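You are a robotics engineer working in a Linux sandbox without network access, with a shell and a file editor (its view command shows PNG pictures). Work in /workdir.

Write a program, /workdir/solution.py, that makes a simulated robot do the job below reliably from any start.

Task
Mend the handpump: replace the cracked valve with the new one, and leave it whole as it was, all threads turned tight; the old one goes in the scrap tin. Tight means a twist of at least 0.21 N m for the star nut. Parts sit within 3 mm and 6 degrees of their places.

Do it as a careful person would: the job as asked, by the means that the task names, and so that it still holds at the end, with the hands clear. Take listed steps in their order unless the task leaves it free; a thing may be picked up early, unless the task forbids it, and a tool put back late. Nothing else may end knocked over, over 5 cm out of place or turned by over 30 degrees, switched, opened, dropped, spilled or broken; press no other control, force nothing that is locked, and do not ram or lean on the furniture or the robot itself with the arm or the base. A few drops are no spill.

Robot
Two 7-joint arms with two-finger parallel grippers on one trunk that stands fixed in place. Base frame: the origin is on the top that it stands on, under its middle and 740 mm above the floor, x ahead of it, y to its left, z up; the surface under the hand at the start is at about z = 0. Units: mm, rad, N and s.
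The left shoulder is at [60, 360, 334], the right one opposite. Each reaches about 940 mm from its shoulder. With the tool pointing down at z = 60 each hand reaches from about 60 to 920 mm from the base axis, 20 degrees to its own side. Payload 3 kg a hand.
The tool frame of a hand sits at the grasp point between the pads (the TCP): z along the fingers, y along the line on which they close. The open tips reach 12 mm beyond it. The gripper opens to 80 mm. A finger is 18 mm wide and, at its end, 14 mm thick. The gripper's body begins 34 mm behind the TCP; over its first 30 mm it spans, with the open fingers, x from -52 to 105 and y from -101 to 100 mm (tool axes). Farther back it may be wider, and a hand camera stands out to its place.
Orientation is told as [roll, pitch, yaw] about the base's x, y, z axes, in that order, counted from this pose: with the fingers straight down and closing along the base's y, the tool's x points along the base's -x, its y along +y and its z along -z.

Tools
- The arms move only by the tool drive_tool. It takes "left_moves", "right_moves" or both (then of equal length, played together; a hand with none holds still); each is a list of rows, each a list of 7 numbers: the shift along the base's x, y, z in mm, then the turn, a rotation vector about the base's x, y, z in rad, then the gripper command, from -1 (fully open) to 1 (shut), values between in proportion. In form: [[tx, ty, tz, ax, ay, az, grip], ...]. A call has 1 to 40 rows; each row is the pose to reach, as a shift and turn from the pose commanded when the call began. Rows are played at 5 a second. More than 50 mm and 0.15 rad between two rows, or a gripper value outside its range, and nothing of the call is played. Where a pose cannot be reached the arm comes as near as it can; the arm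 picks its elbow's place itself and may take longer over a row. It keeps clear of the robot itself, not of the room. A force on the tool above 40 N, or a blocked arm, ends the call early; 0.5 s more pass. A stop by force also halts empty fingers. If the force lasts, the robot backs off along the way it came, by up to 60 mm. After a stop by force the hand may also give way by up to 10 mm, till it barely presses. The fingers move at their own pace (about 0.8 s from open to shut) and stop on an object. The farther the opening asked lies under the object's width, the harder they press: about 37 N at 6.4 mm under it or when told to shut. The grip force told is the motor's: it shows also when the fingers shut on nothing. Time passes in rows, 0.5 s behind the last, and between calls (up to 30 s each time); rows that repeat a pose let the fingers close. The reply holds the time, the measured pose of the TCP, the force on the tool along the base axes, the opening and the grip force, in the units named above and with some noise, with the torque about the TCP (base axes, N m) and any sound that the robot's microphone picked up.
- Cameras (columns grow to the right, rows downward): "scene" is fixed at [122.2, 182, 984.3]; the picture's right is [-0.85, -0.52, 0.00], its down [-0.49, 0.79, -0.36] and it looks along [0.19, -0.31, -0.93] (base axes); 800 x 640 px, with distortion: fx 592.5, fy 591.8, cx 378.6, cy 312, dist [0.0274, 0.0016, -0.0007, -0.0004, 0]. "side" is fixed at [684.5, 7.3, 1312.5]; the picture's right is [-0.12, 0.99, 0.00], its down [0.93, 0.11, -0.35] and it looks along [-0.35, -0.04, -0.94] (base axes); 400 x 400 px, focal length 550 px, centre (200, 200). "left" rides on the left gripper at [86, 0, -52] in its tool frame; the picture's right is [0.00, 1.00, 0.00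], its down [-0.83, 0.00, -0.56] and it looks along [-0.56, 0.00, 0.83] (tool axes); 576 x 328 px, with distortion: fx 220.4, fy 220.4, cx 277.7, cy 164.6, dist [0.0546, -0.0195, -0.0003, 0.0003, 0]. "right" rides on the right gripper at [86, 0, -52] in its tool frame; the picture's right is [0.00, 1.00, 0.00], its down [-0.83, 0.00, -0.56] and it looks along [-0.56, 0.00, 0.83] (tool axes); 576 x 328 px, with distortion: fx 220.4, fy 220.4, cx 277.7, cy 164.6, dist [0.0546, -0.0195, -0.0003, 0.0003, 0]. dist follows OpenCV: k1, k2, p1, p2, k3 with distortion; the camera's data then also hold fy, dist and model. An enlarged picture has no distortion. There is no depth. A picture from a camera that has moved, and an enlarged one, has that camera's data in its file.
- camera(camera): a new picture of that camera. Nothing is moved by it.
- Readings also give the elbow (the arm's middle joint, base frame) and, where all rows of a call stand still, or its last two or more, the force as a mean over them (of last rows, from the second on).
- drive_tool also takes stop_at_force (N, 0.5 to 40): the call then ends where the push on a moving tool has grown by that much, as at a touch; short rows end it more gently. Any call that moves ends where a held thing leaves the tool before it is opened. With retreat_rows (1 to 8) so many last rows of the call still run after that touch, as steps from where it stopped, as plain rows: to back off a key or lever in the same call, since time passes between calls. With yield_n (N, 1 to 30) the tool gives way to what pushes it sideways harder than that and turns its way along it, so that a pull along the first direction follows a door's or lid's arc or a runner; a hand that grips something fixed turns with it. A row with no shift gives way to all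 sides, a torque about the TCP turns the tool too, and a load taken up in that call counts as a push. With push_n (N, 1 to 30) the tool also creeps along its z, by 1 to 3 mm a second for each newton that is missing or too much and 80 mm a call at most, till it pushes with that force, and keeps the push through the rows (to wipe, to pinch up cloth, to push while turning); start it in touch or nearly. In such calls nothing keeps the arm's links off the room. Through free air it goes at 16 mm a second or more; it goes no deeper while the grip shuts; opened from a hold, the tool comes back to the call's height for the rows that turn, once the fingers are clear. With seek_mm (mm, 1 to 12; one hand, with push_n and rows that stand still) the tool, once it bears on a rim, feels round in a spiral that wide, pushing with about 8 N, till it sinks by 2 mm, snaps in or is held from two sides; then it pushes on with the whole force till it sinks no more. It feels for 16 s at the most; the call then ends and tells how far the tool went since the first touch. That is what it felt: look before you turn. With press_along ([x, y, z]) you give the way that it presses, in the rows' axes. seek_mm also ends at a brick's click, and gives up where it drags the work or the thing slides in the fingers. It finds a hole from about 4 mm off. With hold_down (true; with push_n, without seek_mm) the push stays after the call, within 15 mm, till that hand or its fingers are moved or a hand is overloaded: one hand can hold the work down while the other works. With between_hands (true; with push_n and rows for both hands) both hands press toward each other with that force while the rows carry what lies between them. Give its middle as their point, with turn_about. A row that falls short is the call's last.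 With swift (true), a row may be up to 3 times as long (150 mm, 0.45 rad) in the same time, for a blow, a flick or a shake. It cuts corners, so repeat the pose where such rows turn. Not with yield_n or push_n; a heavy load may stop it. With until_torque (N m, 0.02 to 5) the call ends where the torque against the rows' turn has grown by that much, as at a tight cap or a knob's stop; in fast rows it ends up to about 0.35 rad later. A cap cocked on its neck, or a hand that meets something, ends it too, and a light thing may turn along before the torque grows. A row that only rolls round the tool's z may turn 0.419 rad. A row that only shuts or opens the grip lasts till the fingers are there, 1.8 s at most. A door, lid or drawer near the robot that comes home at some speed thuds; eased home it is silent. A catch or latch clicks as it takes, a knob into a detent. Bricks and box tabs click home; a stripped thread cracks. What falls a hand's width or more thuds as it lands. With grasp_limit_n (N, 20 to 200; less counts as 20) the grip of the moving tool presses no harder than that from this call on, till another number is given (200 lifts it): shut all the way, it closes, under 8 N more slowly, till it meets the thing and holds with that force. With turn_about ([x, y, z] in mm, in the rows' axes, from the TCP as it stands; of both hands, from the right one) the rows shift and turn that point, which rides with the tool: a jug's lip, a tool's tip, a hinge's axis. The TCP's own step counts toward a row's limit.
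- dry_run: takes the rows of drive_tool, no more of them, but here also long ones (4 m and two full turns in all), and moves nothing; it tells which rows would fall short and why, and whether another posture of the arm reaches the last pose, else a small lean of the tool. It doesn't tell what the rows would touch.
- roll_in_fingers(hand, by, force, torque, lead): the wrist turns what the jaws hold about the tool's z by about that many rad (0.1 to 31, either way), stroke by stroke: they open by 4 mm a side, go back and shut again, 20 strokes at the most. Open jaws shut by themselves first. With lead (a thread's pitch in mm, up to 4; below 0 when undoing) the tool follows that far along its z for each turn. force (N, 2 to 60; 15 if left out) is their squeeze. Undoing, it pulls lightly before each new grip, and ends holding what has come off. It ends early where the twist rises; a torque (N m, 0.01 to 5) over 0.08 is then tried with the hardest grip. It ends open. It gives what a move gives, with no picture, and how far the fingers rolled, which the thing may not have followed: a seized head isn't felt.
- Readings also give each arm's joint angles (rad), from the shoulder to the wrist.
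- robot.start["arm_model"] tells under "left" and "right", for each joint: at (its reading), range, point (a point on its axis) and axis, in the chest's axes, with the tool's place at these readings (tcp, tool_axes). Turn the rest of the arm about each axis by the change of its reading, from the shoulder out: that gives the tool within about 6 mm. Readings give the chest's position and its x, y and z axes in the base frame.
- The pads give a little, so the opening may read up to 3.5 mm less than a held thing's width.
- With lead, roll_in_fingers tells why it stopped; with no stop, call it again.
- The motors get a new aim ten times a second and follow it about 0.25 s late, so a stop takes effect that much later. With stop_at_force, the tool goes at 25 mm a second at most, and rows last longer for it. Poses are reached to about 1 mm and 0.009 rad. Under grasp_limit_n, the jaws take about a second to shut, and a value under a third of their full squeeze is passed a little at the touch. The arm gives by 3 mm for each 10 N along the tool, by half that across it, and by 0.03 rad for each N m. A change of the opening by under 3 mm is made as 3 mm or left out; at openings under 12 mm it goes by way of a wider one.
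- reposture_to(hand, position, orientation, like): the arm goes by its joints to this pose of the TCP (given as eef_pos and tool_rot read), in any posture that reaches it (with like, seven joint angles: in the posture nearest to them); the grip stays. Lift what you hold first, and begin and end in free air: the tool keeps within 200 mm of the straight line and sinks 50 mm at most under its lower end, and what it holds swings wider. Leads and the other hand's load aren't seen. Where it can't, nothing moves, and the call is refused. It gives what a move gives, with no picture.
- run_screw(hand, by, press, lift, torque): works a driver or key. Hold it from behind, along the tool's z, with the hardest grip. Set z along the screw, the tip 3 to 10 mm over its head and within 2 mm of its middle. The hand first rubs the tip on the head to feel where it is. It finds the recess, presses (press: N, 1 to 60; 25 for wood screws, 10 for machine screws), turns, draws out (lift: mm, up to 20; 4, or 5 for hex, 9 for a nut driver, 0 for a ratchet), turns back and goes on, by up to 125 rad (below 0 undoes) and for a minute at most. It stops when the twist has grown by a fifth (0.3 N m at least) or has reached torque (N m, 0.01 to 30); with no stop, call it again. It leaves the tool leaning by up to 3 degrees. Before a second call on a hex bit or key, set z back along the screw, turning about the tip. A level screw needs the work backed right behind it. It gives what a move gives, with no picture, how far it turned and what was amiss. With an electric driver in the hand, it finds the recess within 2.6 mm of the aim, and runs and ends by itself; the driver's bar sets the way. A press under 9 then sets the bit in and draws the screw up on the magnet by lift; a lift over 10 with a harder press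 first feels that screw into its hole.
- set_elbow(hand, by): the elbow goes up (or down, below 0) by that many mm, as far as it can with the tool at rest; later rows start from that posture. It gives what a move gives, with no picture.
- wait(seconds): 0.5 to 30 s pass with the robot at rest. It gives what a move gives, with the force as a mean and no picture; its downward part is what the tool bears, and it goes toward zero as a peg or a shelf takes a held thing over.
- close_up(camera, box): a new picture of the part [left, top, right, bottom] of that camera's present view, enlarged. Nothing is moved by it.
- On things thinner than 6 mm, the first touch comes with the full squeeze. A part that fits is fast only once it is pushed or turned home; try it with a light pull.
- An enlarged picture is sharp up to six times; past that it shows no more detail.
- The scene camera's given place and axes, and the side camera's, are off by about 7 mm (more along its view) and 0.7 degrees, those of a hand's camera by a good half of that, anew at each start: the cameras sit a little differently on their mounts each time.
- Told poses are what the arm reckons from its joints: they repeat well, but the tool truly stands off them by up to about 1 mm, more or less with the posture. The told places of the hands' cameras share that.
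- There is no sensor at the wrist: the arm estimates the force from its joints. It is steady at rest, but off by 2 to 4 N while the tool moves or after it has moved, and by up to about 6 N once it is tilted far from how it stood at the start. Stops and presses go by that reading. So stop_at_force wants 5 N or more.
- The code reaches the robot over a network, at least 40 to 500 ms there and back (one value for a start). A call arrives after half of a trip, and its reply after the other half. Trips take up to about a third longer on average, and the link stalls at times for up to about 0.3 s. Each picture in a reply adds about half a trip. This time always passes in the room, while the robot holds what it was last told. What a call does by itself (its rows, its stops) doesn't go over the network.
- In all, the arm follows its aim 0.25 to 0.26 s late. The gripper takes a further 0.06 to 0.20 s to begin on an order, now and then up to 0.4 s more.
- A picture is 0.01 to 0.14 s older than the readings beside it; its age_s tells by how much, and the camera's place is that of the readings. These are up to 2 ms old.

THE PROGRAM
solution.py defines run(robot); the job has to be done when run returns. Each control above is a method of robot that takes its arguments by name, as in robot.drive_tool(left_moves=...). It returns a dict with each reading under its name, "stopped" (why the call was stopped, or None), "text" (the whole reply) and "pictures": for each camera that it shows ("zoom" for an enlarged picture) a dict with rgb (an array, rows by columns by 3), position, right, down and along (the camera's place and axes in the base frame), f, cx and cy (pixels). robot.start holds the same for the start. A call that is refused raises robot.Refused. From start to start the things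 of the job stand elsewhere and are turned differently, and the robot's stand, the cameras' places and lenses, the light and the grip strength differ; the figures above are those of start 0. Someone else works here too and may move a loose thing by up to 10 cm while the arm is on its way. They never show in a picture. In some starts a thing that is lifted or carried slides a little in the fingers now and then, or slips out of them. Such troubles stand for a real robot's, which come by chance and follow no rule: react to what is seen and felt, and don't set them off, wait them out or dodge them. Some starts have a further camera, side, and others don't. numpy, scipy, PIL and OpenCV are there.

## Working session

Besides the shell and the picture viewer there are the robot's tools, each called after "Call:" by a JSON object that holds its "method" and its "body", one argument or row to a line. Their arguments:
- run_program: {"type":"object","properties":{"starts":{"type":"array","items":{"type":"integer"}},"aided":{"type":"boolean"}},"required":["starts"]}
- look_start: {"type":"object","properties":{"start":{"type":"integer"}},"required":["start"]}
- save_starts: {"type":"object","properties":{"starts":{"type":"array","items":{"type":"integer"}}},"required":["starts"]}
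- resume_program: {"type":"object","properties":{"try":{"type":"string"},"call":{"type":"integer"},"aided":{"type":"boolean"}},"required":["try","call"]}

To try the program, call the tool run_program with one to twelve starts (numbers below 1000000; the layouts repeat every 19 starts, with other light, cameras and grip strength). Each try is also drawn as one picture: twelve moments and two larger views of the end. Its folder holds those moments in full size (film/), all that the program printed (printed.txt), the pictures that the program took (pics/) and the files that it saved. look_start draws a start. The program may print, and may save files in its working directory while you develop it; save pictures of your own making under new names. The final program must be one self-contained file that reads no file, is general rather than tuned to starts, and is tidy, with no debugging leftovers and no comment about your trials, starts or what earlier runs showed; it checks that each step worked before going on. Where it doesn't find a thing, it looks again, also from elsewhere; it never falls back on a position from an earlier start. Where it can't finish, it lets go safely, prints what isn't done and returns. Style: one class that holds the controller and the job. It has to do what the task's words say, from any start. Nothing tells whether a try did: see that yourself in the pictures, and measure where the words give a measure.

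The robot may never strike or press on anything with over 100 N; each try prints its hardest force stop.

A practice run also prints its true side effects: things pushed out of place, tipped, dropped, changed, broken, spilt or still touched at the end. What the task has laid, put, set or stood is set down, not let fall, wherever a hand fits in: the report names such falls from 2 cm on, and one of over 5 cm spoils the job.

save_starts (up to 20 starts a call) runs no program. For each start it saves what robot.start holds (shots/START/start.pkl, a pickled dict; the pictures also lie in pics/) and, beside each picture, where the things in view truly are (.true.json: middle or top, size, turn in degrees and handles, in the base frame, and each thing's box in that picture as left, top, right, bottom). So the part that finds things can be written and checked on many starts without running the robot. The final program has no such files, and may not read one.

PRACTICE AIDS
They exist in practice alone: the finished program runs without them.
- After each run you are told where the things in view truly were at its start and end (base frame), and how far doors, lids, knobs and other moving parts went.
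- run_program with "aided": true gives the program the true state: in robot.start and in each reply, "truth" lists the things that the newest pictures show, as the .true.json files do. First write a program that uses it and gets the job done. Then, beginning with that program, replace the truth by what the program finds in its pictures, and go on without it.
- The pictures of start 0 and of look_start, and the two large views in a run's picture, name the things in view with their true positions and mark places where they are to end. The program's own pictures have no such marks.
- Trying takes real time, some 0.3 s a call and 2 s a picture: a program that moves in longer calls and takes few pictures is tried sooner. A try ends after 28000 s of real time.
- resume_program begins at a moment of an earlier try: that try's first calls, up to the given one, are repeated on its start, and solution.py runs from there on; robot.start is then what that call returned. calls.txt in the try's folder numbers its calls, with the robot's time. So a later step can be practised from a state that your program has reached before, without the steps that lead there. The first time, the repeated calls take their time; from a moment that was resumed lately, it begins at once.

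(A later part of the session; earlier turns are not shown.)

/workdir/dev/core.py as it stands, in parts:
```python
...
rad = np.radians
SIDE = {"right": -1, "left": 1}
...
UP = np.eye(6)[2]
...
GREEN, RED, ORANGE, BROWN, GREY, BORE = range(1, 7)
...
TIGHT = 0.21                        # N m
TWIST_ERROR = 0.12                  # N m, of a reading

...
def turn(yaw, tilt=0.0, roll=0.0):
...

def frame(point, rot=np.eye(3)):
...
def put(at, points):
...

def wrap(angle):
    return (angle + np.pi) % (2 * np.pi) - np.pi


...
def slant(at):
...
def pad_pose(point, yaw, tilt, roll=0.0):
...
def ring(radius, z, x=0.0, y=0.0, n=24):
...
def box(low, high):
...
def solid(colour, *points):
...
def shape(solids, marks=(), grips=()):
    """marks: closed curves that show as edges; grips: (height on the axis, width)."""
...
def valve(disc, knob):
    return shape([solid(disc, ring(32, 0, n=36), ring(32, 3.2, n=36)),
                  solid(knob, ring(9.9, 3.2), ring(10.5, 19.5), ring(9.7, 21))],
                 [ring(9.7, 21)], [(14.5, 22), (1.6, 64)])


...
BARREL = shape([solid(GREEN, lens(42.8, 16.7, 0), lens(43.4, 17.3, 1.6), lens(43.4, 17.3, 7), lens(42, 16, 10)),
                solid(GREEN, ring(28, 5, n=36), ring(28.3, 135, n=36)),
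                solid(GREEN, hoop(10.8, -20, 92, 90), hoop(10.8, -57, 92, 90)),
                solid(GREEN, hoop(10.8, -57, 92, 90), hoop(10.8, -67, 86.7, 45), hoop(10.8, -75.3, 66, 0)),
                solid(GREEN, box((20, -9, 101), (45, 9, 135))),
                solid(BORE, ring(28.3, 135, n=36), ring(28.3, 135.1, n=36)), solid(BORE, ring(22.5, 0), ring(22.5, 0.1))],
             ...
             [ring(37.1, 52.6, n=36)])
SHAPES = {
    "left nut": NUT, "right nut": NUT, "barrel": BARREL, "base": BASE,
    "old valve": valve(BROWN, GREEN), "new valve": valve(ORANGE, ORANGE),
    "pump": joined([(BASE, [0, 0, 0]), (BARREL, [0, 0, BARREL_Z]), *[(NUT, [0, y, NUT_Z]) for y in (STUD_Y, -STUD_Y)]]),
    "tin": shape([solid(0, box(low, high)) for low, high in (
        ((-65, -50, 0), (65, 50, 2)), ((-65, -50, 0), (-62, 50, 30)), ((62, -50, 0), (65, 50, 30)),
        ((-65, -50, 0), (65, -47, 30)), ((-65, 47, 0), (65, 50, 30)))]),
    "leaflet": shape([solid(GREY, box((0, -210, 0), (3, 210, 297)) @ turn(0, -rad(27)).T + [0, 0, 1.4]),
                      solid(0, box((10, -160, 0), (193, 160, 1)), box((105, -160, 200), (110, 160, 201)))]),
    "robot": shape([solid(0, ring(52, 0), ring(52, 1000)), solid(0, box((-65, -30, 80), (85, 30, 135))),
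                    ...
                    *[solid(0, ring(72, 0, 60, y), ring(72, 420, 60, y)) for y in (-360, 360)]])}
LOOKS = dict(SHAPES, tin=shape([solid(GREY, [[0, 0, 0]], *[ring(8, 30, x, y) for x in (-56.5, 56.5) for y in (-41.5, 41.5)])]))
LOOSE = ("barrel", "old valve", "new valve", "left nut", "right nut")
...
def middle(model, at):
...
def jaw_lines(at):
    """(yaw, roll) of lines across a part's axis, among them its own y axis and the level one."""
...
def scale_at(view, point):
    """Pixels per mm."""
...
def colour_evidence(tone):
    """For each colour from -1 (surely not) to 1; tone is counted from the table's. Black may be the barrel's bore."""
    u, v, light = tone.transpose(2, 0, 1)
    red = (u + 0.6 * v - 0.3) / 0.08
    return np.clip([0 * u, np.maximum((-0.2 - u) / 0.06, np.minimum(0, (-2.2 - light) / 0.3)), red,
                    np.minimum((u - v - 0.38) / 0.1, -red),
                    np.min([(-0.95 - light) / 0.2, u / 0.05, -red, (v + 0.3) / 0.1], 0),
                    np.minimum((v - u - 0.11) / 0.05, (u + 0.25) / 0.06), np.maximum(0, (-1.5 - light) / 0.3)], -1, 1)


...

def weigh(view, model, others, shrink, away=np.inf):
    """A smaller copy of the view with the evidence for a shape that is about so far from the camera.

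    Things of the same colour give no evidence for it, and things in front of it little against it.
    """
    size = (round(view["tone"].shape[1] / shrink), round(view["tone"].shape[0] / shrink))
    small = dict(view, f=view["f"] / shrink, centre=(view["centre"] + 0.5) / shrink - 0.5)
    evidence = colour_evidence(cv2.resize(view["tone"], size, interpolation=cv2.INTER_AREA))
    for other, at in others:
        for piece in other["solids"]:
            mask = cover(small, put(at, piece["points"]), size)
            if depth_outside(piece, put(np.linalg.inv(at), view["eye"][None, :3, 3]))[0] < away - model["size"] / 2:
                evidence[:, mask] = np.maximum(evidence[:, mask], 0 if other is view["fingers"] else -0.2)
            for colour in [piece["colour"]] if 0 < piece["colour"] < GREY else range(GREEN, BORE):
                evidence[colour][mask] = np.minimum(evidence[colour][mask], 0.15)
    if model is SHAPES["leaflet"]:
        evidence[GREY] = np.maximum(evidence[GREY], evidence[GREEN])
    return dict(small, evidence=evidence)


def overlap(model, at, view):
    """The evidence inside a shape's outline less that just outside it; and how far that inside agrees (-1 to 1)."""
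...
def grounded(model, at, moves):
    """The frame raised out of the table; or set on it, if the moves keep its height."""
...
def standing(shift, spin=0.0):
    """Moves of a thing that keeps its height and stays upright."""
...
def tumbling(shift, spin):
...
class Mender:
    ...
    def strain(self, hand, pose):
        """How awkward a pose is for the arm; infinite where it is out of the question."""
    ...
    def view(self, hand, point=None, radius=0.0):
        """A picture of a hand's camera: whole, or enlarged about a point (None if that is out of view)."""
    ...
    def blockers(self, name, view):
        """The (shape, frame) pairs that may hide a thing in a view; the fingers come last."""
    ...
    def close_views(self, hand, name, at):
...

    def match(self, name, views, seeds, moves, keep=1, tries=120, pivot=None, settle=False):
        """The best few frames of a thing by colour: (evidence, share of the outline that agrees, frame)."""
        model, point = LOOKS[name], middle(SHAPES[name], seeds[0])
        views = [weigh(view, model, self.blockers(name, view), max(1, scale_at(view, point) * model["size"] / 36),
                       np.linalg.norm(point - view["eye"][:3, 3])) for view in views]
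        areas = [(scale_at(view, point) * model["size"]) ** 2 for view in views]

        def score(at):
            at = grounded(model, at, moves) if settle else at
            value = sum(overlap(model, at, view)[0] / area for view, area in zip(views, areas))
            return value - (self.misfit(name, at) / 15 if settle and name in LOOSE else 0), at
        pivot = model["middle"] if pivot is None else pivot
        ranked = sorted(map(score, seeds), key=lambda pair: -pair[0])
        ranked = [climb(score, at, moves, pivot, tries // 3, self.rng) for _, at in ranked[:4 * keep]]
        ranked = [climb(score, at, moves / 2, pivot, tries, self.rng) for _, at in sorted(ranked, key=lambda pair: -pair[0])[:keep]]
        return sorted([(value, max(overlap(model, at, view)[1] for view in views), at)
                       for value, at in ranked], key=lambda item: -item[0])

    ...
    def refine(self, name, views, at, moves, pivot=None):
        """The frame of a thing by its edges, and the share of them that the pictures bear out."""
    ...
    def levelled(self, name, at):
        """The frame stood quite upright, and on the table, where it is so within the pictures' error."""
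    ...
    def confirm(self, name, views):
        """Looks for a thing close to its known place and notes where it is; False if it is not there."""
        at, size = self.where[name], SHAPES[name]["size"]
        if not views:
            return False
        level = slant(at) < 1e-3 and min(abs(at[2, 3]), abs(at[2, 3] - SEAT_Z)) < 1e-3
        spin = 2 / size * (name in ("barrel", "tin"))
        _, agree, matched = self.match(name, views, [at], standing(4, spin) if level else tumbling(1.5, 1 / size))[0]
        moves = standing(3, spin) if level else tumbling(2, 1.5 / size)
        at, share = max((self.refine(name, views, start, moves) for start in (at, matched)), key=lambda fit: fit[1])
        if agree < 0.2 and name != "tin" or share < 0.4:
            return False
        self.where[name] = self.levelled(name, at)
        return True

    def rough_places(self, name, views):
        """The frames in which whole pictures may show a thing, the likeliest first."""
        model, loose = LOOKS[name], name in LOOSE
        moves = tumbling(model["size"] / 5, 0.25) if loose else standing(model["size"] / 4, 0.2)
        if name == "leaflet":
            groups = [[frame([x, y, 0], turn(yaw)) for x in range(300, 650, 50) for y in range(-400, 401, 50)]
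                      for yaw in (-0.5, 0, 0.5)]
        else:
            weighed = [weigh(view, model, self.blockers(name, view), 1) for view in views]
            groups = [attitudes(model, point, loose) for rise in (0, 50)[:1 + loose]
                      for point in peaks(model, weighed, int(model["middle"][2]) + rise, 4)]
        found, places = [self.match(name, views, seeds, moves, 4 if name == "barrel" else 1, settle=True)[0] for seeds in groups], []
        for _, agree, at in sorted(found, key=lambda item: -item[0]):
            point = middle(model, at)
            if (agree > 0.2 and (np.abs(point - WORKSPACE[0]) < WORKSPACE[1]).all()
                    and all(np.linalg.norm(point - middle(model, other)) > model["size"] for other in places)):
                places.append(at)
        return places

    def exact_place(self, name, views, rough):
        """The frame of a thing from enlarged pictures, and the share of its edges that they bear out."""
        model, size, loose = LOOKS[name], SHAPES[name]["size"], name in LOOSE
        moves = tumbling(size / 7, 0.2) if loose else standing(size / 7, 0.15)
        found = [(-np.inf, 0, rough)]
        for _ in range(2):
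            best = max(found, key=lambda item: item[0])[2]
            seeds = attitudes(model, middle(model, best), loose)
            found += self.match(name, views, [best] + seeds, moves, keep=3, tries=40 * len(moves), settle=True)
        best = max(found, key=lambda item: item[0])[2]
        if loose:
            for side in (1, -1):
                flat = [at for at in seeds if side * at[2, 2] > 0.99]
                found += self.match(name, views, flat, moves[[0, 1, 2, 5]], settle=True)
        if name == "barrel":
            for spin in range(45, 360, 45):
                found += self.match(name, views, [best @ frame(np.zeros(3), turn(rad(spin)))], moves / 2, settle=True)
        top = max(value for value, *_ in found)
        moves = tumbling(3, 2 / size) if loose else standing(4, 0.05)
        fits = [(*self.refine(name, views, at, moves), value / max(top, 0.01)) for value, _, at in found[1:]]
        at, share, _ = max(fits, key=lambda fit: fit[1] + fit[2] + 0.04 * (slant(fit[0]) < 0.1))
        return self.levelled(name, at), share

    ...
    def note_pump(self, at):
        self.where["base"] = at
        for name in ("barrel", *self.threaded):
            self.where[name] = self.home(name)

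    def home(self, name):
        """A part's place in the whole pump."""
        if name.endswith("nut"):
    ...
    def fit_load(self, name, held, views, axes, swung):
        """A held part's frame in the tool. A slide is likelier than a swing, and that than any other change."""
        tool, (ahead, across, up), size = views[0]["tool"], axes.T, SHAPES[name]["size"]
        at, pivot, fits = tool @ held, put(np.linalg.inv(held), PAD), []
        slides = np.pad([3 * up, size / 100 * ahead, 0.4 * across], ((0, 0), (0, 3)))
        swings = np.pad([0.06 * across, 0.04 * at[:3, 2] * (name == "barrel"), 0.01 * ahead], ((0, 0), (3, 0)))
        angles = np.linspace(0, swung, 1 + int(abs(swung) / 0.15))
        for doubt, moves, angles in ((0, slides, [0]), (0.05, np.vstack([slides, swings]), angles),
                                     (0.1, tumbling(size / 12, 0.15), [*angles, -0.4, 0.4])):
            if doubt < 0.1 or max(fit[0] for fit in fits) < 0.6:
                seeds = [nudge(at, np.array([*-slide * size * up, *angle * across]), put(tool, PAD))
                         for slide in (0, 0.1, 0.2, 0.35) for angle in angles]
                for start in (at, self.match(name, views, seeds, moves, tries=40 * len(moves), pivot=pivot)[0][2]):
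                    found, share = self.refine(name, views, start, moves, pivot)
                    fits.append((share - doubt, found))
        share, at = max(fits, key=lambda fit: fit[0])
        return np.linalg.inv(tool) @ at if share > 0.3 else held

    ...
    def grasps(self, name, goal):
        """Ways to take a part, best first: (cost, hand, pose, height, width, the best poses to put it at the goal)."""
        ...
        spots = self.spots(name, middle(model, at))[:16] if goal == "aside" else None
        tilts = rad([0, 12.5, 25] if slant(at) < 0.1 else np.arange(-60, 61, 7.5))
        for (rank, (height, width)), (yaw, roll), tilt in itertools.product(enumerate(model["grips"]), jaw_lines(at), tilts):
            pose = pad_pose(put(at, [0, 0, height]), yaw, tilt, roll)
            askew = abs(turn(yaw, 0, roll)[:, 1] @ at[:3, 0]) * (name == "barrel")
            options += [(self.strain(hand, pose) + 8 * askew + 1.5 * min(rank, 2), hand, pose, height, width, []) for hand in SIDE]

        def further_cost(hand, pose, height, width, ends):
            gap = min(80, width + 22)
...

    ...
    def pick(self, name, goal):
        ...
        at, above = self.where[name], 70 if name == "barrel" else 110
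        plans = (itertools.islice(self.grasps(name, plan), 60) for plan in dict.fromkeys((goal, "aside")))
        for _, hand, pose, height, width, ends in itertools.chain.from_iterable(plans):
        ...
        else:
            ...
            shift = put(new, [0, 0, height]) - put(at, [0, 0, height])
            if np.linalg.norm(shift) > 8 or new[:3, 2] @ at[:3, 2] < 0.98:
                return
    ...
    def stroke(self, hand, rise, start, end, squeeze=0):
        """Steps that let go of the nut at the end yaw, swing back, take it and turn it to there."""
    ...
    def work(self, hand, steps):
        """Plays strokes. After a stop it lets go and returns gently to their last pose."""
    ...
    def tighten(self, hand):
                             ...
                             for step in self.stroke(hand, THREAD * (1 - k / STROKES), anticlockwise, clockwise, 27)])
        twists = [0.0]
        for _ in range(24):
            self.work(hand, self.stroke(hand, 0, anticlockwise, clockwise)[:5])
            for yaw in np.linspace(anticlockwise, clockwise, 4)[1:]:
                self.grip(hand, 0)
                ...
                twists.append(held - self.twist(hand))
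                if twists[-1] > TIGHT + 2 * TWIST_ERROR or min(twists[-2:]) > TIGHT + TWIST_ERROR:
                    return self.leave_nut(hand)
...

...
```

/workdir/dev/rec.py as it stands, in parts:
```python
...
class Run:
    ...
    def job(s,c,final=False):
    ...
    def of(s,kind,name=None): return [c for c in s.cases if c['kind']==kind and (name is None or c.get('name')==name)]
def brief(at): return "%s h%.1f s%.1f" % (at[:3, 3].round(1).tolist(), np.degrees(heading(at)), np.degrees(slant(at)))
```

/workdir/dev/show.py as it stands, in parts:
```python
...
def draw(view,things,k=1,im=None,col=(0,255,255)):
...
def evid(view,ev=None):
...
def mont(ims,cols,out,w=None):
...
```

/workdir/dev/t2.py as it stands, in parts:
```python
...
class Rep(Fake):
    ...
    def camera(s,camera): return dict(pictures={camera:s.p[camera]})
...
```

```bash
cd /workdir/dev; for s in 2 15 18; do echo == $s; grep -h "TW \|LOOSEN" ../runs/023_start$s/printed.txt | python3 -c "
import sys,re
rows=[]
for l in sys.stdin:
    if 'TW' in l:
        m=re.search(r'TW (\w+) gap ([\d.]+) yaw (-?[\d.]+)/(-?[\d.]+) \[([^\]]*)\] \[([^\]]*)\] ([\d.-]+) (-?[\d.]+)',l)
        rows.append((m.group(1)[0],float(m.group(2)),float(m.group(3))-float(m.group(4)),float(m.group(5).split(',')[2]),float(m.group(8))))
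    if 'LOOSEN' in l: rows.append(None)
out=[];last=None;loos=False
for r in rows:
    if r is None: out.append('\nLOOSEN');loos=True;continue
    if not loos and r[0]!=last: out.append('\n'+r[0]); last=r[0]
    out.append(('(%.1f %.2f)'%(r[2],r[4])) if r[1]<35 else 'o%.2f'%r[4])
print(' '.join(out))
"; done; ls ../runs/023_start2; cat ../runs/023_start2/*.txt | grep -i -v "^#\|TW\|^ *$" | grep -i "nut\|tight" | head -20 | cut -c1-200
```

```text
== 2

r (-0.1 -0.39) o-0.31 (-0.1 -0.19) o-0.02 (-0.2 -0.23) o0.04 (-0.3 -0.06) o-0.11 (-0.2 -0.13) o-0.06 (-0.4 0.05) o-0.18 (-0.1 -0.07) o-0.06 (-0.3 -0.04) o0.05 (0.0 -0.03) o-0.21 (-0.1 0.18) o-0.03 (0.2 -0.25) o-0.05 (1.0 0.80) o-0.09 
l (0.0 -0.21) o-0.06 (0.1 -0.10) o-0.09 (0.0 -0.07) o-0.09 (0.3 -0.06) o-0.11 (0.1 -0.07) o-0.06 (0.2 -0.06) o-0.00 (0.1 -0.14) o-0.04 (0.2 -0.04) o-0.12 (-0.1 0.08) o0.02 (0.8 0.10) o-0.08 (0.8 0.25) o-0.15 (1.2 0.63) o0.04 
LOOSEN o0.11 (0.0 0.17) (-0.5 -0.24) (-0.6 -0.33) (-0.8 -0.43) (-1.1 -0.40) (-0.9 -0.29) (-0.9 -0.37) (-0.7 -0.43) (-0.9 -0.35) (-0.5 -0.48) (-0.6 -0.06) (-0.6 0.08) (-0.5 -0.21) o0.10 
LOOSEN o0.11 (0.1 0.01) (-0.8 -0.22) (-0.7 -0.29) (-0.7 -0.23) (-0.5 -0.22) (-0.6 -0.10) (-0.5 -0.13) (-0.4 -0.07) (-0.3 0.03) (-0.4 0.02) (0.0 -0.01) (-0.3 0.17) (-0.3 -0.00) o-0.05
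== 15

r (0.2 -0.09) o-0.07 (0.0 -0.14) o-0.11 (0.3 0.20) o0.05 (-0.1 0.10) o0.15 (-0.1 -0.03) o-0.01 (0.1 0.04) o-0.01 (0.1 -0.02) o-0.06 (0.8 0.18) o-0.01 (1.6 0.45) o-0.01 
l (0.5 0.00) o0.07 (0.4 0.07) o0.06 (0.3 -0.00) o0.06 (0.4 -0.06) o-0.04 (0.5 -0.08) o-0.02 (0.4 0.02) o0.05 (-0.1 -0.04) o-0.00 (0.4 0.00) o-0.01 (0.3 -0.06) o-0.05 (0.4 0.03) o-0.01 (1.1 0.60) o0.03 
LOOSEN o-0.02 (0.0 0.14) (-0.4 -0.20) (-0.8 -0.27) (-0.5 -0.22) (-0.7 -0.36) (-0.7 -0.13) (-0.4 -0.20) (-0.6 -0.13) (-0.3 0.00) (-0.2 0.15) (0.1 0.02) (-0.1 0.21) (0.0 0.21) o0.09 
LOOSEN o-0.02 (0.4 0.01) (-0.6 -0.19) (-0.4 -0.24) (-0.3 -0.14) (-0.4 -0.18) (-0.3 -0.13) (-0.2 -0.09) (-0.1 -0.19) (0.1 0.02) (0.1 0.17) (0.0 -0.00) (0.0 0.05) (0.2 0.02) o-0.06
== 18

r (-0.1 -0.07) o-0.06 (0.0 -0.18) o-0.19 (-0.1 0.01) o-0.04 (0.1 0.00) o0.01 (-0.1 -0.11) o-0.13 (0.1 0.00) o-0.10 (0.7 0.42) o-0.10 
l (0.0 0.15) o-0.02 (0.2 0.05) o0.07 (0.2 -0.09) o-0.04 (-0.1 0.06) o-0.02 (0.1 0.08) o0.01 (0.1 -0.06) o-0.10 (0.2 0.19) o0.10 (-0.1 -0.06) o0.03 (0.0 -0.17) o-0.01 (0.6 0.06) o-0.05 (1.3 0.44) o-0.05 
LOOSEN o-0.01 (-0.3 0.16) (-0.4 0.01) (-0.6 -0.18) (-0.9 -0.27) (-0.8 -0.26) (-0.9 -0.17) (-0.8 -0.09) (-0.5 -0.09) (-0.4 0.14) (-0.4 -0.11) (-0.2 -0.08) (-0.4 -0.18) (-0.5 -0.07) o-0.14 
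LOOSEN o-0.15 (0.1 -0.30) (-0.6 -0.59) (-0.5 -0.47) (-0.6 -0.41) (-0.5 -0.43) (-0.3 -0.44) (-0.3 -0.41) (-0.2 -0.35) (-0.1 -0.27) (0.1 -0.24) (-0.1 -0.15) (0.0 -0.31) (-0.2 -0.14) o-0.11
calls.txt
film
film.png
pics
printed.txt
rec.pkl
solution.py
fast fast fast fast fast fast fast fast fast fast fast fast fast fast FREE Done: undoing the right nut. (68 calls)
Done: laying the right nut aside. (11 calls)
fast fast fast fast fast fast fast fast fast fast fast fast fast FREE Done: undoing the left nut. (65 calls)
Done: laying the left nut aside. (11 calls)
fast Done: starting the right nut. (19 calls)
fast Done: starting the left nut. (30 calls)
```

```bash
cd /workdir/dev; cp core.py core_023.py; python3 - <<'E'
import re
s=open('core.py').read()
def rep(a,b,n=1):
    global s
    assert s.count(a)==n,(s.count(a),a)
    s=s.replace(a,b)
rep('[ring(9.7, 21)], [(14.5, 22), (1.6, 64)])','[ring(9.7, 21)], [(14.5, 22), (17.5, 22), (1.6, 64)])')
rep('''SHAPES = {
    "left nut"''','''SHEET = box((0, -210, 0), (3, 210, 297)) @ turn(0, -rad(27)).T + [0, 0, 1.4]
SHAPES = {
    "left nut"''')
rep('"tin": shape([solid(0, box(low, high))','"tin": shape([solid(GREY, box(low, high))')
rep('''    "leaflet": shape([solid(GREY, box((0, -210, 0), (3, 210, 297)) @ turn(0, -rad(27)).T + [0, 0, 1.4]),
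                      solid(0, box((10, -160, 0), (193, 160, 1)), box((105, -160, 200), (110, 160, 201)))]),''',
'''    "leaflet": shape([solid(0, SHEET), solid(0, box((10, -160, 0), (193, 160, 1)), box((105, -160, 200), (110, 160, 201)))]),''')
rep('''LOOKS = dict(SHAPES, tin=shape([solid(GREY, [[0, 0, 0]], *[ring(8, 30, x, y) for x in (-56.5, 56.5) for y in (-41.5, 41.5)])]))''',
'''LOOKS = dict(SHAPES, leaflet=shape([solid(GREY, SHEET)]),
             tin=shape([solid(GREY, [[0, 0, 0]], *[ring(8, 30, x, y) for x in (-56.5, 56.5) for y in (-41.5, 41.5)])]))''')
rep('if 0 < piece["colour"] < GREY else','if 0 < piece["colour"] < BORE else')
rep('if model is SHAPES["leaflet"]:','if model is LOOKS["leaflet"]:')
rep('np.min([(-0.95 - light) / 0.2, u / 0.05, -red','np.min([(-0.8 - light) / 0.2, (u + 0.02) / 0.05, -red')
open('core.py','w').write(s)
E
cat > t18.py <<'E'
# flip test of the barrel in recorded confirm cases
from rec import *
import sys
for run in sys.argv[1:]:
    r=Run(run); out=[]
    for c in r.of('confirm','barrel'):
        m,views=r.job(c); at=m.where['barrel']
        if not views: continue
        level=slant(at)<1e-3; size=BARREL['size']; mv=standing(4,2/size) if level else tumbling(1.5,1/size)
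        a=m.match('barrel',views,[at],mv)[0][0]; b=m.match('barrel',views,[at@frame(np.zeros(3),turn(np.pi))],mv)[0][0]
        out.append('%d:%s%.2f/%.2f%s'%(c['call'],'' if level else 'L',a,b,'!' if b>0.95*a else ''))
    print(run,*out)
E
export OMP_NUM_THREADS=1; (python3 t18.py 023_start10 023_start15 023_start16 023_start2 > /tmp/a.txt &  python3 t18.py 023_start18 023_start19 019_start6 019_start7 019_start8 019_start12 > /tmp/b.txt; wait); cat /tmp/a.txt /tmp/b.txt
```

```text
023_start10 180:0.38/0.50! 182:0.74/1.02! 197:1.94/2.16! 248:0.93/1.04! 250:2.00/2.28! 269:0.96/1.07! 271:1.96/2.24! 286:0.71/0.92! 290:0.38/0.50! 292:0.74/1.02! 312:L0.22/0.08 314:L0.34/0.16 329:2.74/1.75 333:0.95/0.61 335:2.15/1.37 354:0.65/1.03! 356:1.39/2.16! 371:0.57/0.91!
023_start15 177:0.47/0.29 179:1.02/0.65 194:2.19/1.43 246:1.10/0.72 248:2.34/1.54 268:L0.55/0.88! 270:L1.15/1.90! 285:L0.25/0.56! 290:L1.05/1.14! 292:L2.28/2.55! 308:0.80/1.06! 314:0.49/0.30 316:1.05/0.68 336:L2.30/1.67 338:L5.20/3.77 353:L5.25/3.85 360:L1.21/0.65 362:L2.29/1.24 389:L1.09/0.63 391:L2.06/1.08 406:L2.11/1.18 416:1.11/0.73 418:2.39/1.56 437:1.12/0.73 439:2.39/1.57 454:0.98/0.61
023_start16 179:0.48/0.32 181:1.11/0.77 196:2.23/1.48 274:1.11/0.74 276:2.41/1.61 309:L2.09/1.62 311:L4.30/3.27 327:L3.77/2.66 334:L1.13/0.59 336:L2.11/1.12 371:L0.95/0.49 373:L1.72/0.98 405:L1.32/0.67 407:L2.74/1.16 422:L1.50/0.76 432:1.40/0.93 434:2.83/1.82 449:1.29/0.88 453:0.50/0.31 455:1.13/0.75
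023_start2 179:0.46/0.26 181:1.04/0.62 196:2.07/1.34 247:1.05/0.68 249:2.21/1.42 268:L1.09/0.72 270:L2.29/1.54 285:1.00/0.59 289:0.43/0.25 291:0.98/0.62 313:L0.38/0.64! 315:L0.70/1.26! 334:2.28/3.11! 338:0.91/1.00! 340:1.89/2.15! 361:1.05/0.66 363:2.30/1.45 378:0.99/0.57
023_start18 178:0.45/0.27 180:1.01/0.64 195:2.15/1.42 246:-0.25/-0.37 265:1.43/0.94 267:2.79/1.80 286:1.07/0.70 288:2.36/1.53 303:1.03/0.61 307:0.46/0.28 309:1.01/0.62 363:L0.77/1.34! 365:L1.37/2.54! 380:L2.18/3.47! 385:L0.20/0.21! 387:L0.20/0.23! 402:2.47/1.54 407:1.01/1.12! 409:2.15/2.46! 428:0.98/1.11! 430:2.10/2.43! 445:0.87/1.11!
023_start19 178:0.40/0.52! 180:0.85/1.14! 195:1.97/2.20!
019_start6 192:0.46/0.27 194:1.05/0.66 209:1.93/1.22 324:0.99/0.63 326:2.15/1.36 341:1.05/0.60
019_start7 176:0.49/0.28 178:1.11/0.66 193:2.16/1.40 244:1.07/0.68 246:2.36/1.47 261:0.98/0.58
019_start8 179:0.45/0.60! 181:0.88/1.18! 196:2.06/2.36! 267:1.04/1.19! 269:2.15/2.52! 284:0.82/1.08!
019_start12 177:0.46/0.29 179:1.09/0.70 194:2.24/1.47 250:1.13/0.73 252:2.41/1.58 267:0.97/0.59
```

```bash
cd /workdir/dev; cat > v2.py <<'E'
from rec import *
ims=[]
for run,call in (('023_start19',180),('023_start15',179),('023_start10',292)):
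    r=Run(run); c=[c for c in r.of('confirm','barrel') if c['call']==call][0]
    m,views=r.job(c); at=m.where['barrel']; print(run,brief(at),brief(m.where['base']),[(t['yaw'],t['centre']) for t in views[0]['truth'] if t['name']=='pump barrel'])
    v=views[0]; ims+=[draw(v,[(BARREL,at)]),evid(v)]
mont(ims,2,'/tmp/m.png',576)
E
python3 v2.py
```

```text
023_start19 [376.8, -48.6, 54.9] h-0.2 s0.0 [378.2, -48.6, 0.0] h0.1 s0.0 [(-90.0, [358.0, -50.0, 122.0])]
023_start15 [378.1, 51.1, 54.2] h-0.1 s0.0 [378.5, 50.5, 0.0] h0.1 s0.0 [(-90.0, [359.0, 50.0, 122.0])]
023_start10 [276.8, 49.6, 53.0] h0.2 s0.0 [277.1, 49.8, 0.0] h-0.1 s0.0 [(-90.0, [258.0, 51.0, 122.0])]
```

View /tmp/m.png

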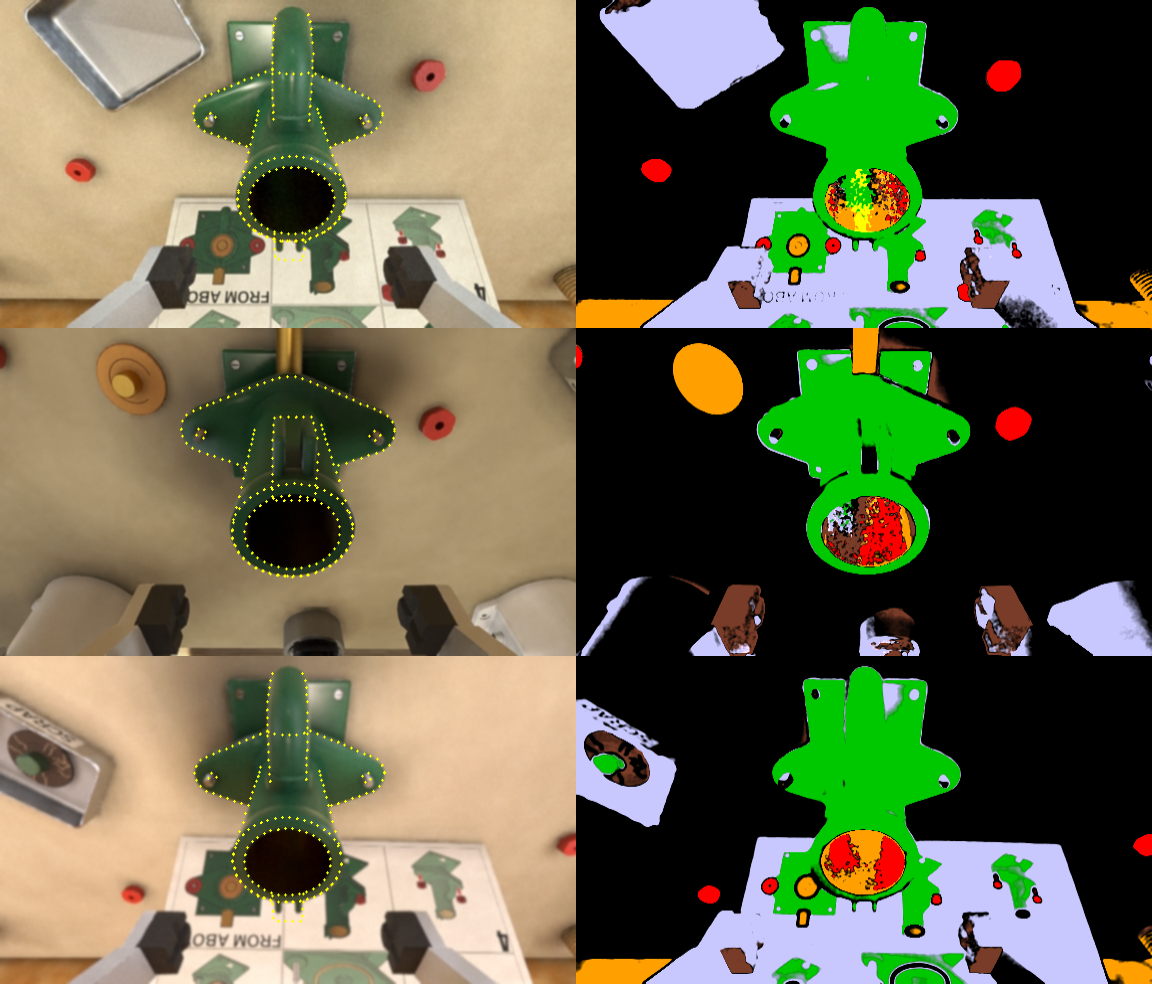

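```bash
cd /workdir/dev; python3 - <<'E'
s=open('core.py').read()
def rep(a,b,n=1):
    global s
    assert s.count(a)==n,(s.count(a),a)
    s=s.replace(a,b)
rep('''    def match(self, name, views, seeds, moves, keep=1, tries=120, pivot=None, settle=False):
        """The best few frames of a thing by colour: (evidence, share of the outline that agrees, frame)."""
        model, point = LOOKS[name], middle(SHAPES[name], seeds[0])
        views = [weigh(view, model, self.blockers(name, view), max(1, scale_at(view, point) * model["size"] / 36),
                       np.linalg.norm(point - view["eye"][:3, 3])) for view in views]
        areas = [(scale_at(view, point) * model["size"]) ** 2 for view in views]

        def score(at):
            at = grounded(model, at, moves) if settle else at
            value = sum(overlap(model, at, view)[0] / area for view, area in zip(views, areas))
''','''    def weighed(self, name, views, near):
        """The views with their evidence for a thing that is near that frame."""
        return [weigh(view, LOOKS[name], self.blockers(name, view), middle(LOOKS[name], near)) for view in views]

    def match(self, name, views, seeds, moves, keep=1, tries=120, pivot=None, settle=False):
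        """The best few frames of a thing in weighed views: (evidence, share of the outline that agrees, frame)."""
        model = LOOKS[name]

        def score(at):
            at = grounded(model, at, moves) if settle else at
            value = sum(overlap(model, at, view)[0] / view["area"] for view in views)
''')
rep('''def weigh(view, model, others, shrink, away=np.inf):
    """A smaller copy of the view with the evidence for a shape that is about so far from the camera.

    Things of the same colour give no evidence for it, and things in front of it little against it.
    """
''','''def weigh(view, model, others, point=None):
    """A copy of the view with the evidence for a shape; a smaller one if the shape is known to be near a point.

    Things of the same colour give no evidence for it, and things in front of it little against it.
    """
    extent = 36 if point is None else scale_at(view, point) * model["size"]
    away = np.inf if point is None else np.linalg.norm(point - view["eye"][:3, 3])
    shrink = max(1, extent / 36)
''')
rep('return dict(small, evidence=evidence)','return dict(small, evidence=evidence, area=(extent / shrink) ** 2)')
rep('''        _, agree, matched = self.match(name, views, [at], standing(4, spin) if level else tumbling(1.5, 1 / size))[0]
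''','''        moves = standing(4, spin) if level else tumbling(1.5, 1 / size)
        _, agree, matched = self.match(name, self.weighed(name, views, at), [at], moves)[0]
''')
rep('''            weighed = [weigh(view, model, self.blockers(name, view), 1) for view in views]
''','''            weighed = [weigh(view, model, self.blockers(name, view)) for view in views]
''')
rep('''        found, places = [self.match(name, views, seeds, moves, 4 if name == "barrel" else 1, settle=True)[0] for seeds in groups], []
''','''        keep, places = 4 if name == "barrel" else 1, []
        found = [self.match(name, self.weighed(name, views, seeds[0]), seeds, moves, keep, settle=True)[0] for seeds in groups]
''')
rep('''        found = [(-np.inf, 0, rough)]
''','''        found, weighed = [(-np.inf, 0, rough)], self.weighed(name, views, rough)
''')
rep('self.match(name, views, [best] + seeds,','self.match(name, weighed, [best] + seeds,')
rep('self.match(name, views, flat,','self.match(name, weighed, flat,')
rep('self.match(name, views, [best @ frame','self.match(name, weighed, [best @ frame')
rep('''        angles = np.linspace(0, swung, 1 + int(abs(swung) / 0.15))
''','''        angles, weighed = np.linspace(0, swung, 1 + int(abs(swung) / 0.15)), self.weighed(name, views, at)
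''')
rep('self.match(name, views, seeds, moves, tries=40 * len(moves), pivot=pivot)','self.match(name, weighed, seeds, moves, tries=40 * len(moves), pivot=pivot)')
rep('''        self.where[name] = self.home(name)
        views, lift = self.close_views(hand, name, self.where[name]), np.eye(6)[2:3] * 3
        at, share = self.refine(name, views, self.match(name, views, [self.where[name]], lift)[0][2], lift)
''','''        at = self.where[name] = self.home(name)
        views, lift = self.close_views(hand, name, at), 3 * UP[None]
        at, share = self.refine(name, views, self.match(name, self.weighed(name, views, at), [at], lift)[0][2], lift)
''')
open('core.py','w').write(s)
E
cat > t18.py <<'E'
# flip test of the barrel in recorded confirm cases
from rec import *
import sys
for run in sys.argv[1:]:
    r=Run(run); out=[]
    for c in r.of('confirm','barrel'):
        m,views=r.job(c); at=m.where['barrel']
        if not views: continue
        level=slant(at)<1e-3; size=BARREL['size']; mv=standing(4,2/size) if level else tumbling(1.5,1/size); w=m.weighed('barrel',views,at)
        res=[]
        for s in (at,at@frame(np.zeros(3),turn(np.pi))):
            a,_,f=m.match('barrel',w,[s],mv)[0]; res+=[a,max(m.refine('barrel',views,x,mv)[1] for x in (s,f))]
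        out.append('%d:%s%.2f,%.2f/%.2f%s'%(c['call'],'' if level else 'L',res[2]/res[0],res[1],res[3],'!' if res[2]/res[0]+res[3]-res[1]>0.95 else ''))
    print(run,*out)
E
export OMP_NUM_THREADS=1; (python3 t18.py 023_start10 023_start15 023_start16 023_start2 > /tmp/a.txt &  python3 t18.py 023_start18 023_start19 019_start6 019_start7 019_start8 019_start12 > /tmp/b.txt; wait); cat /tmp/a.txt /tmp/b.txt
```

```text
023_start10 180:1.03,0.70/0.64! 182:1.02,0.71/0.64! 197:0.87,0.77/0.74 248:0.87,0.77/0.74 250:0.87,0.75/0.73 269:0.86,0.76/0.76 271:0.87,0.76/0.71 286:1.01,0.69/0.62 290:1.02,0.70/0.65! 292:1.03,0.72/0.66! 312:L0.37,0.70/0.71 314:L0.48,0.69/0.69 329:0.99,0.84/0.73 333:0.82,0.77/0.74 335:0.84,0.79/0.74 354:1.23,0.70/0.78! 356:1.19,0.68/0.78! 371:1.23,0.63/0.67!
023_start15 177:0.80,0.71/0.65 179:0.82,0.70/0.64 194:0.84,0.79/0.71 246:0.84,0.80/0.72 248:0.85,0.78/0.71 268:L0.93,0.81/0.73 270:L0.92,0.73/0.62 285:L1.06,0.60/0.55! 290:L0.82,0.58/0.54 292:L0.84,0.63/0.50 308:1.00,0.76/0.68 314:0.81,0.70/0.64 316:0.84,0.77/0.70 336:L0.92,0.94/0.86 338:L0.94,0.91/0.84 353:L0.95,0.93/0.87 360:L0.69,0.82/0.70 362:L0.71,0.80/0.69 389:L0.82,0.77/0.66 391:L0.83,0.77/0.67 406:L0.83,0.61/0.32 416:0.84,0.81/0.75 418:0.86,0.77/0.72 437:0.85,0.82/0.72 439:0.86,0.80/0.71 454:0.82,0.72/0.67
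023_start16 179:0.82,0.76/0.69 181:0.90,0.74/0.68 196:0.85,0.76/0.72 274:0.85,0.80/0.73 276:0.87,0.81/0.74 309:L0.94,0.94/0.80 311:L0.94,0.96/0.85 327:L0.86,0.90/0.73 334:L0.66,0.85/0.73 336:L0.69,0.80/0.71 371:L0.66,0.77/0.68 373:L0.75,0.75/0.72 405:L0.76,0.84/0.67 407:L0.78,0.78/0.67 422:L0.68,0.30/0.30 432:0.92,0.86/0.80 434:0.91,0.88/0.80 449:0.96,0.79/0.72 453:0.82,0.66/0.60 455:0.89,0.71/0.65
023_start2 179:0.75,0.74/0.75 181:0.80,0.75/0.70 196:0.83,0.79/0.74 247:0.82,0.79/0.73 249:0.84,0.79/0.71 268:L0.87,0.81/0.73 270:L0.89,0.78/0.71 285:0.79,0.76/0.70 289:0.73,0.72/0.68 291:0.82,0.72/0.66 313:L0.95,0.78/0.65 315:L0.93,0.75/0.64 334:0.94,0.82/0.77 338:0.86,0.77/0.74 340:0.86,0.77/0.74 361:0.82,0.85/0.79 363:0.84,0.84/0.78 378:0.75,0.76/0.72
023_start18 178:0.77,0.74/0.66 180:0.83,0.74/0.68 195:0.83,0.81/0.72 246:1.93,0.14/0.19! 265:0.91,0.84/0.76 267:0.91,0.84/0.76 286:0.83,0.83/0.74 288:0.85,0.80/0.73 303:0.80,0.73/0.70 307:0.77,0.71/0.67 309:0.83,0.73/0.64 363:L1.00,0.87/0.73 365:L0.97,0.84/0.64 380:L0.91,0.82/0.68 385:L0.97,0.78/0.76 387:L1.06,0.77/0.74! 402:0.84,0.81/0.72 407:0.86,0.80/0.73 409:0.87,0.80/0.72 428:0.87,0.78/0.74 430:0.87,0.79/0.73 445:0.96,0.75/0.71
023_start19 178:1.02,0.71/0.68! 180:0.99,0.76/0.72! 195:0.85,0.81/0.73
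019_start6 192:0.77,0.75/0.74 194:0.82,0.69/0.68 209:0.82,0.77/0.71 324:0.83,0.77/0.72 326:0.84,0.75/0.71 341:0.76,0.73/0.71
019_start7 176:0.73,0.68/0.65 178:0.81,0.67/0.65 193:0.84,0.79/0.75 244:0.83,0.77/0.73 246:0.84,0.77/0.74 261:0.78,0.67/0.64
019_start8 179:1.02,0.71/0.66! 181:1.01,0.75/0.69! 196:0.86,0.81/0.76 267:0.87,0.81/0.76 269:0.87,0.83/0.77 284:0.99,0.75/0.70
019_start12 177:0.79,0.66/0.61 179:0.86,0.69/0.64 194:0.85,0.78/0.72 250:0.84,0.81/0.73 252:0.86,0.79/0.73 267:0.80,0.68/0.64
```

```bash
cd /workdir/dev; python3 - <<'E'
s=open('core.py').read()
def rep(a,b,n=1):
    global s
    assert s.count(a)==n,(s.count(a),a)
    s=s.replace(a,b)
a=s.index('        spin = 2 / size * (name in ("barrel", "tin"))'); b=s.index('    def rough_places')
s=s[:a]+'''        spin, weighed, fits = 2 / size * (name in ("barrel", "tin")), self.weighed(name, views, at), []
        coarse, fine = (standing(4, spin), standing(3, spin)) if level else (tumbling(1.5, 1 / size), tumbling(2, 1.5 / size))
        for doubt, seed in ((0, at), (0.12, spun(at, np.pi)))[:1 + (name == "barrel")]:
            value, agree, matched = self.match(name, weighed, [seed], coarse)[0]
            fits += [(*self.refine(name, views, start, fine), agree, np.log(max(value, 0.01)) - doubt) for start in (seed, matched)]
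        at, share, agree, _ = max(fits, key=lambda fit: fit[1] + fit[3])
        if share < (0.4 if agree > 0.2 or name == "tin" else 0.8):
            return False
        self.where[name] = self.levelled(name, at)
        return True

'''+s[b:]
rep('''def wrap(angle):''','''def spun(at, angle):
    return at @ frame(np.zeros(3), turn(angle))


def wrap(angle):''')
rep('[best @ frame(np.zeros(3), turn(rad(spin)))]','[spun(best, rad(spin))]')
rep('or new[:3, 2] @ at[:3, 2] < 0.98:','or new[:3, 2] @ at[:3, 2] < 0.98 or new[:3, 0] @ at[:3, 0] < 0.8:')
rep('''        tilts = rad([0, 12.5, 25] if slant(at) < 0.1 else np.arange(-60, 61, 7.5))
        for (rank, (height, width)), (yaw, roll), tilt in itertools.product(enumerate(model["grips"]), jaw_lines(at), tilts):
            pose = pad_pose(put(at, [0, 0, height]), yaw, tilt, roll)
            askew = abs(turn(yaw, 0, roll)[:, 1] @ at[:3, 0]) * (name == "barrel")
            options += [(self.strain(hand, pose) + 8 * askew + 1.5 * min(rank, 2), hand, pose, height, width, []) for hand in SIDE]
''','''        tilts = [(0, tilt) for tilt in (np.arange(-60, 61, 7.5) if slant(at) > 0.1 else (0, 12.5, 25))]
        if slant(at) < 0.1 and name != "barrel":
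            tilts += [(2.5, tilt) for tilt in (36, 50, -25, -36, -50)]
        for (rank, (height, width)), (yaw, roll), (cost, tilt) in itertools.product(enumerate(model["grips"]), jaw_lines(at), tilts):
            pose = pad_pose(put(at, [0, 0, height]), yaw, rad(tilt), roll)
            cost += 1.5 * min(rank, 2) + 8 * abs(turn(yaw, 0, roll)[:, 1] @ at[:3, 0]) * (name == "barrel")
            options += [(cost + self.strain(hand, pose), hand, pose, height, width, []) for hand in SIDE]
''')
rep('itertools.islice(self.grasps(name, plan), 60)','itertools.islice(self.grasps(name, plan), 150)')
rep('''        twists = [0.0]
        for _ in range(24):
            self.work(hand, self.stroke(hand, 0, anticlockwise, clockwise)[:5])
            for yaw in np.linspace(anticlockwise, clockwise, 4)[1:]:''','''        twists = [0.0]
        for _ in range(24):
            self.work(hand, self.stroke(hand, 0, anticlockwise, clockwise)[:5])
            for yaw in np.linspace(anticlockwise, clockwise, 5)[1:]:''')
rep('if twists[-1] > TIGHT + 2 * TWIST_ERROR or min(twists[-2:]) > TIGHT + TWIST_ERROR:','if min(twists[-2:]) > TIGHT and np.mean(twists[-2:]) > TIGHT + TWIST_ERROR:')
rep('TWIST_ERROR = 0.12                  # N m, of a reading','TWIST_ERROR = 0.19                  # N m, the most by which a reading is off')
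open('core.py','w').write(s)
E
python3 dl.py 023_start15 '#33[5-9]' 170 26; python3 dl.py 023_start16 '#31[0-9]' 170 40
```

```text
===== 023_start15
#336 t822 confirm barrel True [249.2, 178.4, 74.9] h83.3 s111.1 [0.94, 0.95] err [0.9, -0.6, 0.1] y -139.0 tilt 111
#338 t825 confirm barrel True [249.1, 178.5, 75] h83.5 s111.3 [0.91, 0.91] err [1.1, -0.4, -0.2] y -139.0 tilt 111
#342 t835 load barrel [249.8, 178.1, 186] h83.8 s111.3 moved [0.3 0 0.8] [0.99, 0.98, 1, 1] err [0.7, 0.1, -0.2] y -139.0 tilt 111
#343 t835 travel right [326 286 85] [60 0 28] via [[204, 197, 170]]
#345 t841 load barrel [307.5, 239, 100.7] h-7.3 s109.6 moved [-0.4 -0.7 -0.4] [0.87, 0.85, 1, 0.99] err [1.2, 1.2, 1.5] y 133.0 tilt 112
#348 t848 touch_down high 0.7 [1.5, 0.5, -3.1]
#353 t854 confirm barrel True [307.9, 239.1, 74.5] h-4.5 s111.1 [0.93, 0.93] err [-0.2, 0.4, -0.4] y 133.0 tilt 111
cpu 30.7
#357 t890 travel left [347 361 106] [-108 22 0] via [[440, 500, 346]]
#360 t895 confirm barrel True [307.2, 239.9, 74.2] h-4.7 s111.1 [0.82, 0.83] err [-0.5, 1.2, -0.8] y 133.0 tilt 111
#362 t898 confirm barrel True [307.2, 240.3, 74.8] h-4.7 s111.1 [0.79, 0.79] err [-0.5, 1.5, -0.1] y 133.0 tilt 111
#363 t902 left stop: stopped in row 10 (left hand): the force on the tool passed its limit at 40 | F [-1, 2.3, 0.7] | []
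Trouble: the hand met something on its way down to the barrel.
#369 t909 rough barrel [[286.1, 168.6, 25.7] h81.2 s36.3
#371 t909 exact barrel 2 [297.3, 275.5, 0] h43.6 s0.0 share 0.20 err [0.4, -18.6, 27.6] y 133.0 tilt 111
#372 t909 exact barrel 1 [216.4, -628.1, 68.8] h-52.7 s99.0 share 0.15 err [-64.3, -838.1, 38.3] y 133.0 tilt 111
#374 t909 exact barrel 2 [362, -51.9, 173.6] h-8.9 s124.1 share 0.28 err [68.6, -273.5, 95.6] y 133.0 tilt 111
#375 t909 travel right [ 380 -300 345] [90 0 0] via [[440, -500, 345]]
#377 t951 travel left [380 300 345] [-90 0 0] via [[353, 381, 154]]
#380 t955 rough barrel [[277.4, 219.6, 75.2] h169.2 s108.4
cpu 19.6
#382 t955 exact barrel 3 [279.4, 219.1, 74.4] h-4.6 s111.2 share 0.85 err [-0.5, 0.4, -0.6] y 133.0 tilt 111
cpu 41.3
#386 t1010 travel left [343 301 102] [-120 45 -28] via [[381, 301, 344]]
#389 t1016 confirm barrel True [279.2, 220.1, 74.7] h-5.0 s110.9 [0.79, 0.76] err [-0.4, 1.5, 0] y 133.0 tilt 111
#391 t1018 confirm barrel True [279.3, 220.2, 74.9] h-5.1 s111.0 [0.75, 0.77] err [-0.3, 1.5, 0.1] y 133.0 tilt 111
===== 023_start16
#311 t782 confirm barrel True [205.6, 86.2, 75.3] h97.4 s111.2 [0.95, 0.95] err [0.3, -0.7, 0.4] y -125.0 tilt 111
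#315 t793 load barrel [206.1, 85.8, 183.9] h100.3 s111.7 moved [ 0 0.2 -1.7] [0.63, 0.66, 0.99, 0.99] err [0.6, -0.9, -1] y -121.0 tilt 111
(dry 1) #317 t793 travel right [314 314 99] [ 60 -15 -0] via [[169, 90, 177], [270, 202, 137]]
#319 t800 load barrel [295.2, 281.7, 105.3] h-12.9 s111.6 moved [ 0 -0.1 -0 ] [0.99, 0.99, 1, 0.99] err [-0.4, 0.3, -0.5] y 126.0 tilt 111
#322 t807 touch_down high -1.5 [-0.1, 1.4, -5.5]
#327 t813 confirm barrel True [297.7, 279.6, 75] h-15.1 s111.2 [0.9, 0.9] err [-0, 0.5, -0] y 122.0 tilt 111
cpu 18.9
#331 t838 travel left [359 392 106] [-119 22 0] via [[440, 500, 345]]
#334 t844 confirm barrel True [296.9, 279.8, 74.5] h-16.0 s110.9 [0.81, 0.83] err [-0, 0.6, -0.2] y 122.0 tilt 111
#336 t846 confirm barrel True [297, 280.3, 74.9] h-15.9 s110.9 [0.79, 0.69] err [0, 1.1, 0.1] y 122.0 tilt 111
Trouble: the jaws did not shut on the barrel.
#344 t858 rough barrel [[266.1, 271.4, 4.9] h127.2 s6.5
#346 t858 exact barrel 2 [289.6, 304.7, -0] h44.4 s0.0 share 0.25 err [-3, -34.7, 27.6] y 121.0 tilt 111
#349 t858 exact barrel 1 [276.5, -605.4, 89.1] h91.7 s106.0 share 0.38 err [-65.9, -949.1, 26.9] y 121.0 tilt 111
#350 t858 travel right [ 380 -300 345] [90 0 0] via [[440, -500, 345]]
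#352 t892 travel left [380 300 345] [-90 0 0] via [[369, 409, 153]]
#355 t895 rough barrel [[266, 260.1, 80.5] h173.0 s113.6
cpu 19.7
#357 t895 exact barrel 3 [262.1, 266.7, 74.7] h-17.5 s111.1 share 0.84 err [-0.1, 0.9, -0.3] y 121.0 tilt 111
cpu 37.0
(dry 6) #368 t950 travel left [337 356 102] [-127 45 -14] via [[380, 300, 345]]
#371 t958 confirm barrel True [262.2, 267.1, 74.1] h-18.4 s110.2 [0.8, 0.73] err [0.7, 1.7, 0.1] y 121.0 tilt 111
#373 t960 confirm barrel True [262.5, 267.4, 74.4] h-18.3 s110.2 [0.75, 0.49] err [0.8, 2, 0.3] y 121.0 tilt 111
Trouble: the hand met something on its way down to the barrel.
#380 t970 rough barrel [[258.6, 267.5, 76.9] h163.0 s111.1
#382 t970 exact barrel 1 [258.9, 266.9, 75.2] h-22.6 s110.7 share 0.62 err [0.1, 3.7, 3.1] y 120.0 tilt 111
#383 t970 exact barrel 1 [54.3, 113, 37.5] h5.0 s24.2 share 0.39 err [-266.3, -205.5, 51.2] y 120.0 tilt 111
#385 t970 exact barrel 2 [327.9, -144.5, 55.8] h163.9 s57.9 share 0.31 err [82.1, -528.5, 38.9] y 120.0 tilt 111
#386 t970 travel right [ 380 -300 345] [90 0 0] via [[440, -500, 345]]
#388 t1005 travel left [380 300 345] [-90 0 0] via [[371, 384, 143]]
#391 t1008 rough barrel [[255.8, 269.8, 75] h155.4 s108.5
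cpu 23.4
#393 t1008 exact barrel 4 [257.6, 266.1, 75] h-17.9 s111.2 share 0.77 err [-0.9, 1, -0.3] y 120.0 tilt 111
cpu 37.7
(dry 4) #402 t1067 travel left [332 315 113] [-134 30 -28] via [[379, 300, 345]]
#405 t1076 confirm barrel True [258.2, 265.5, 74.9] h-17.3 s111.7 [0.83, 0.8] err [-1.1, 0.4, -0.6] y 120.0 tilt 111
#407 t1078 confirm barrel True [258.2, 265.7, 75] h-17.4 s111.6 [0.78, 0.78] err [-0.9, 0.6, -0.4] y 120.0 tilt 111
#411 t1089 load barrel [258, 266.2, 185.9] h-17.8 s111.7 moved [-0.1 0.2 0.7] [0.69, 0.71, 0.72, 0.71] err [-0.6, 0.9, -0.7] y 120.0 tilt 111
#412 t1089 travel left [311 308 90] [-90 -71 0] via [[288, 309, 169]]
#414 t1096 load barrel [310, 302.2, 35.9] h-76.1 s12.1 moved [-0.3 2.3 -0.1] [0.71, 0.62, 0.74, 0.77] err [3.5, 1.9, -0.2] y -156.0 tilt 13
```

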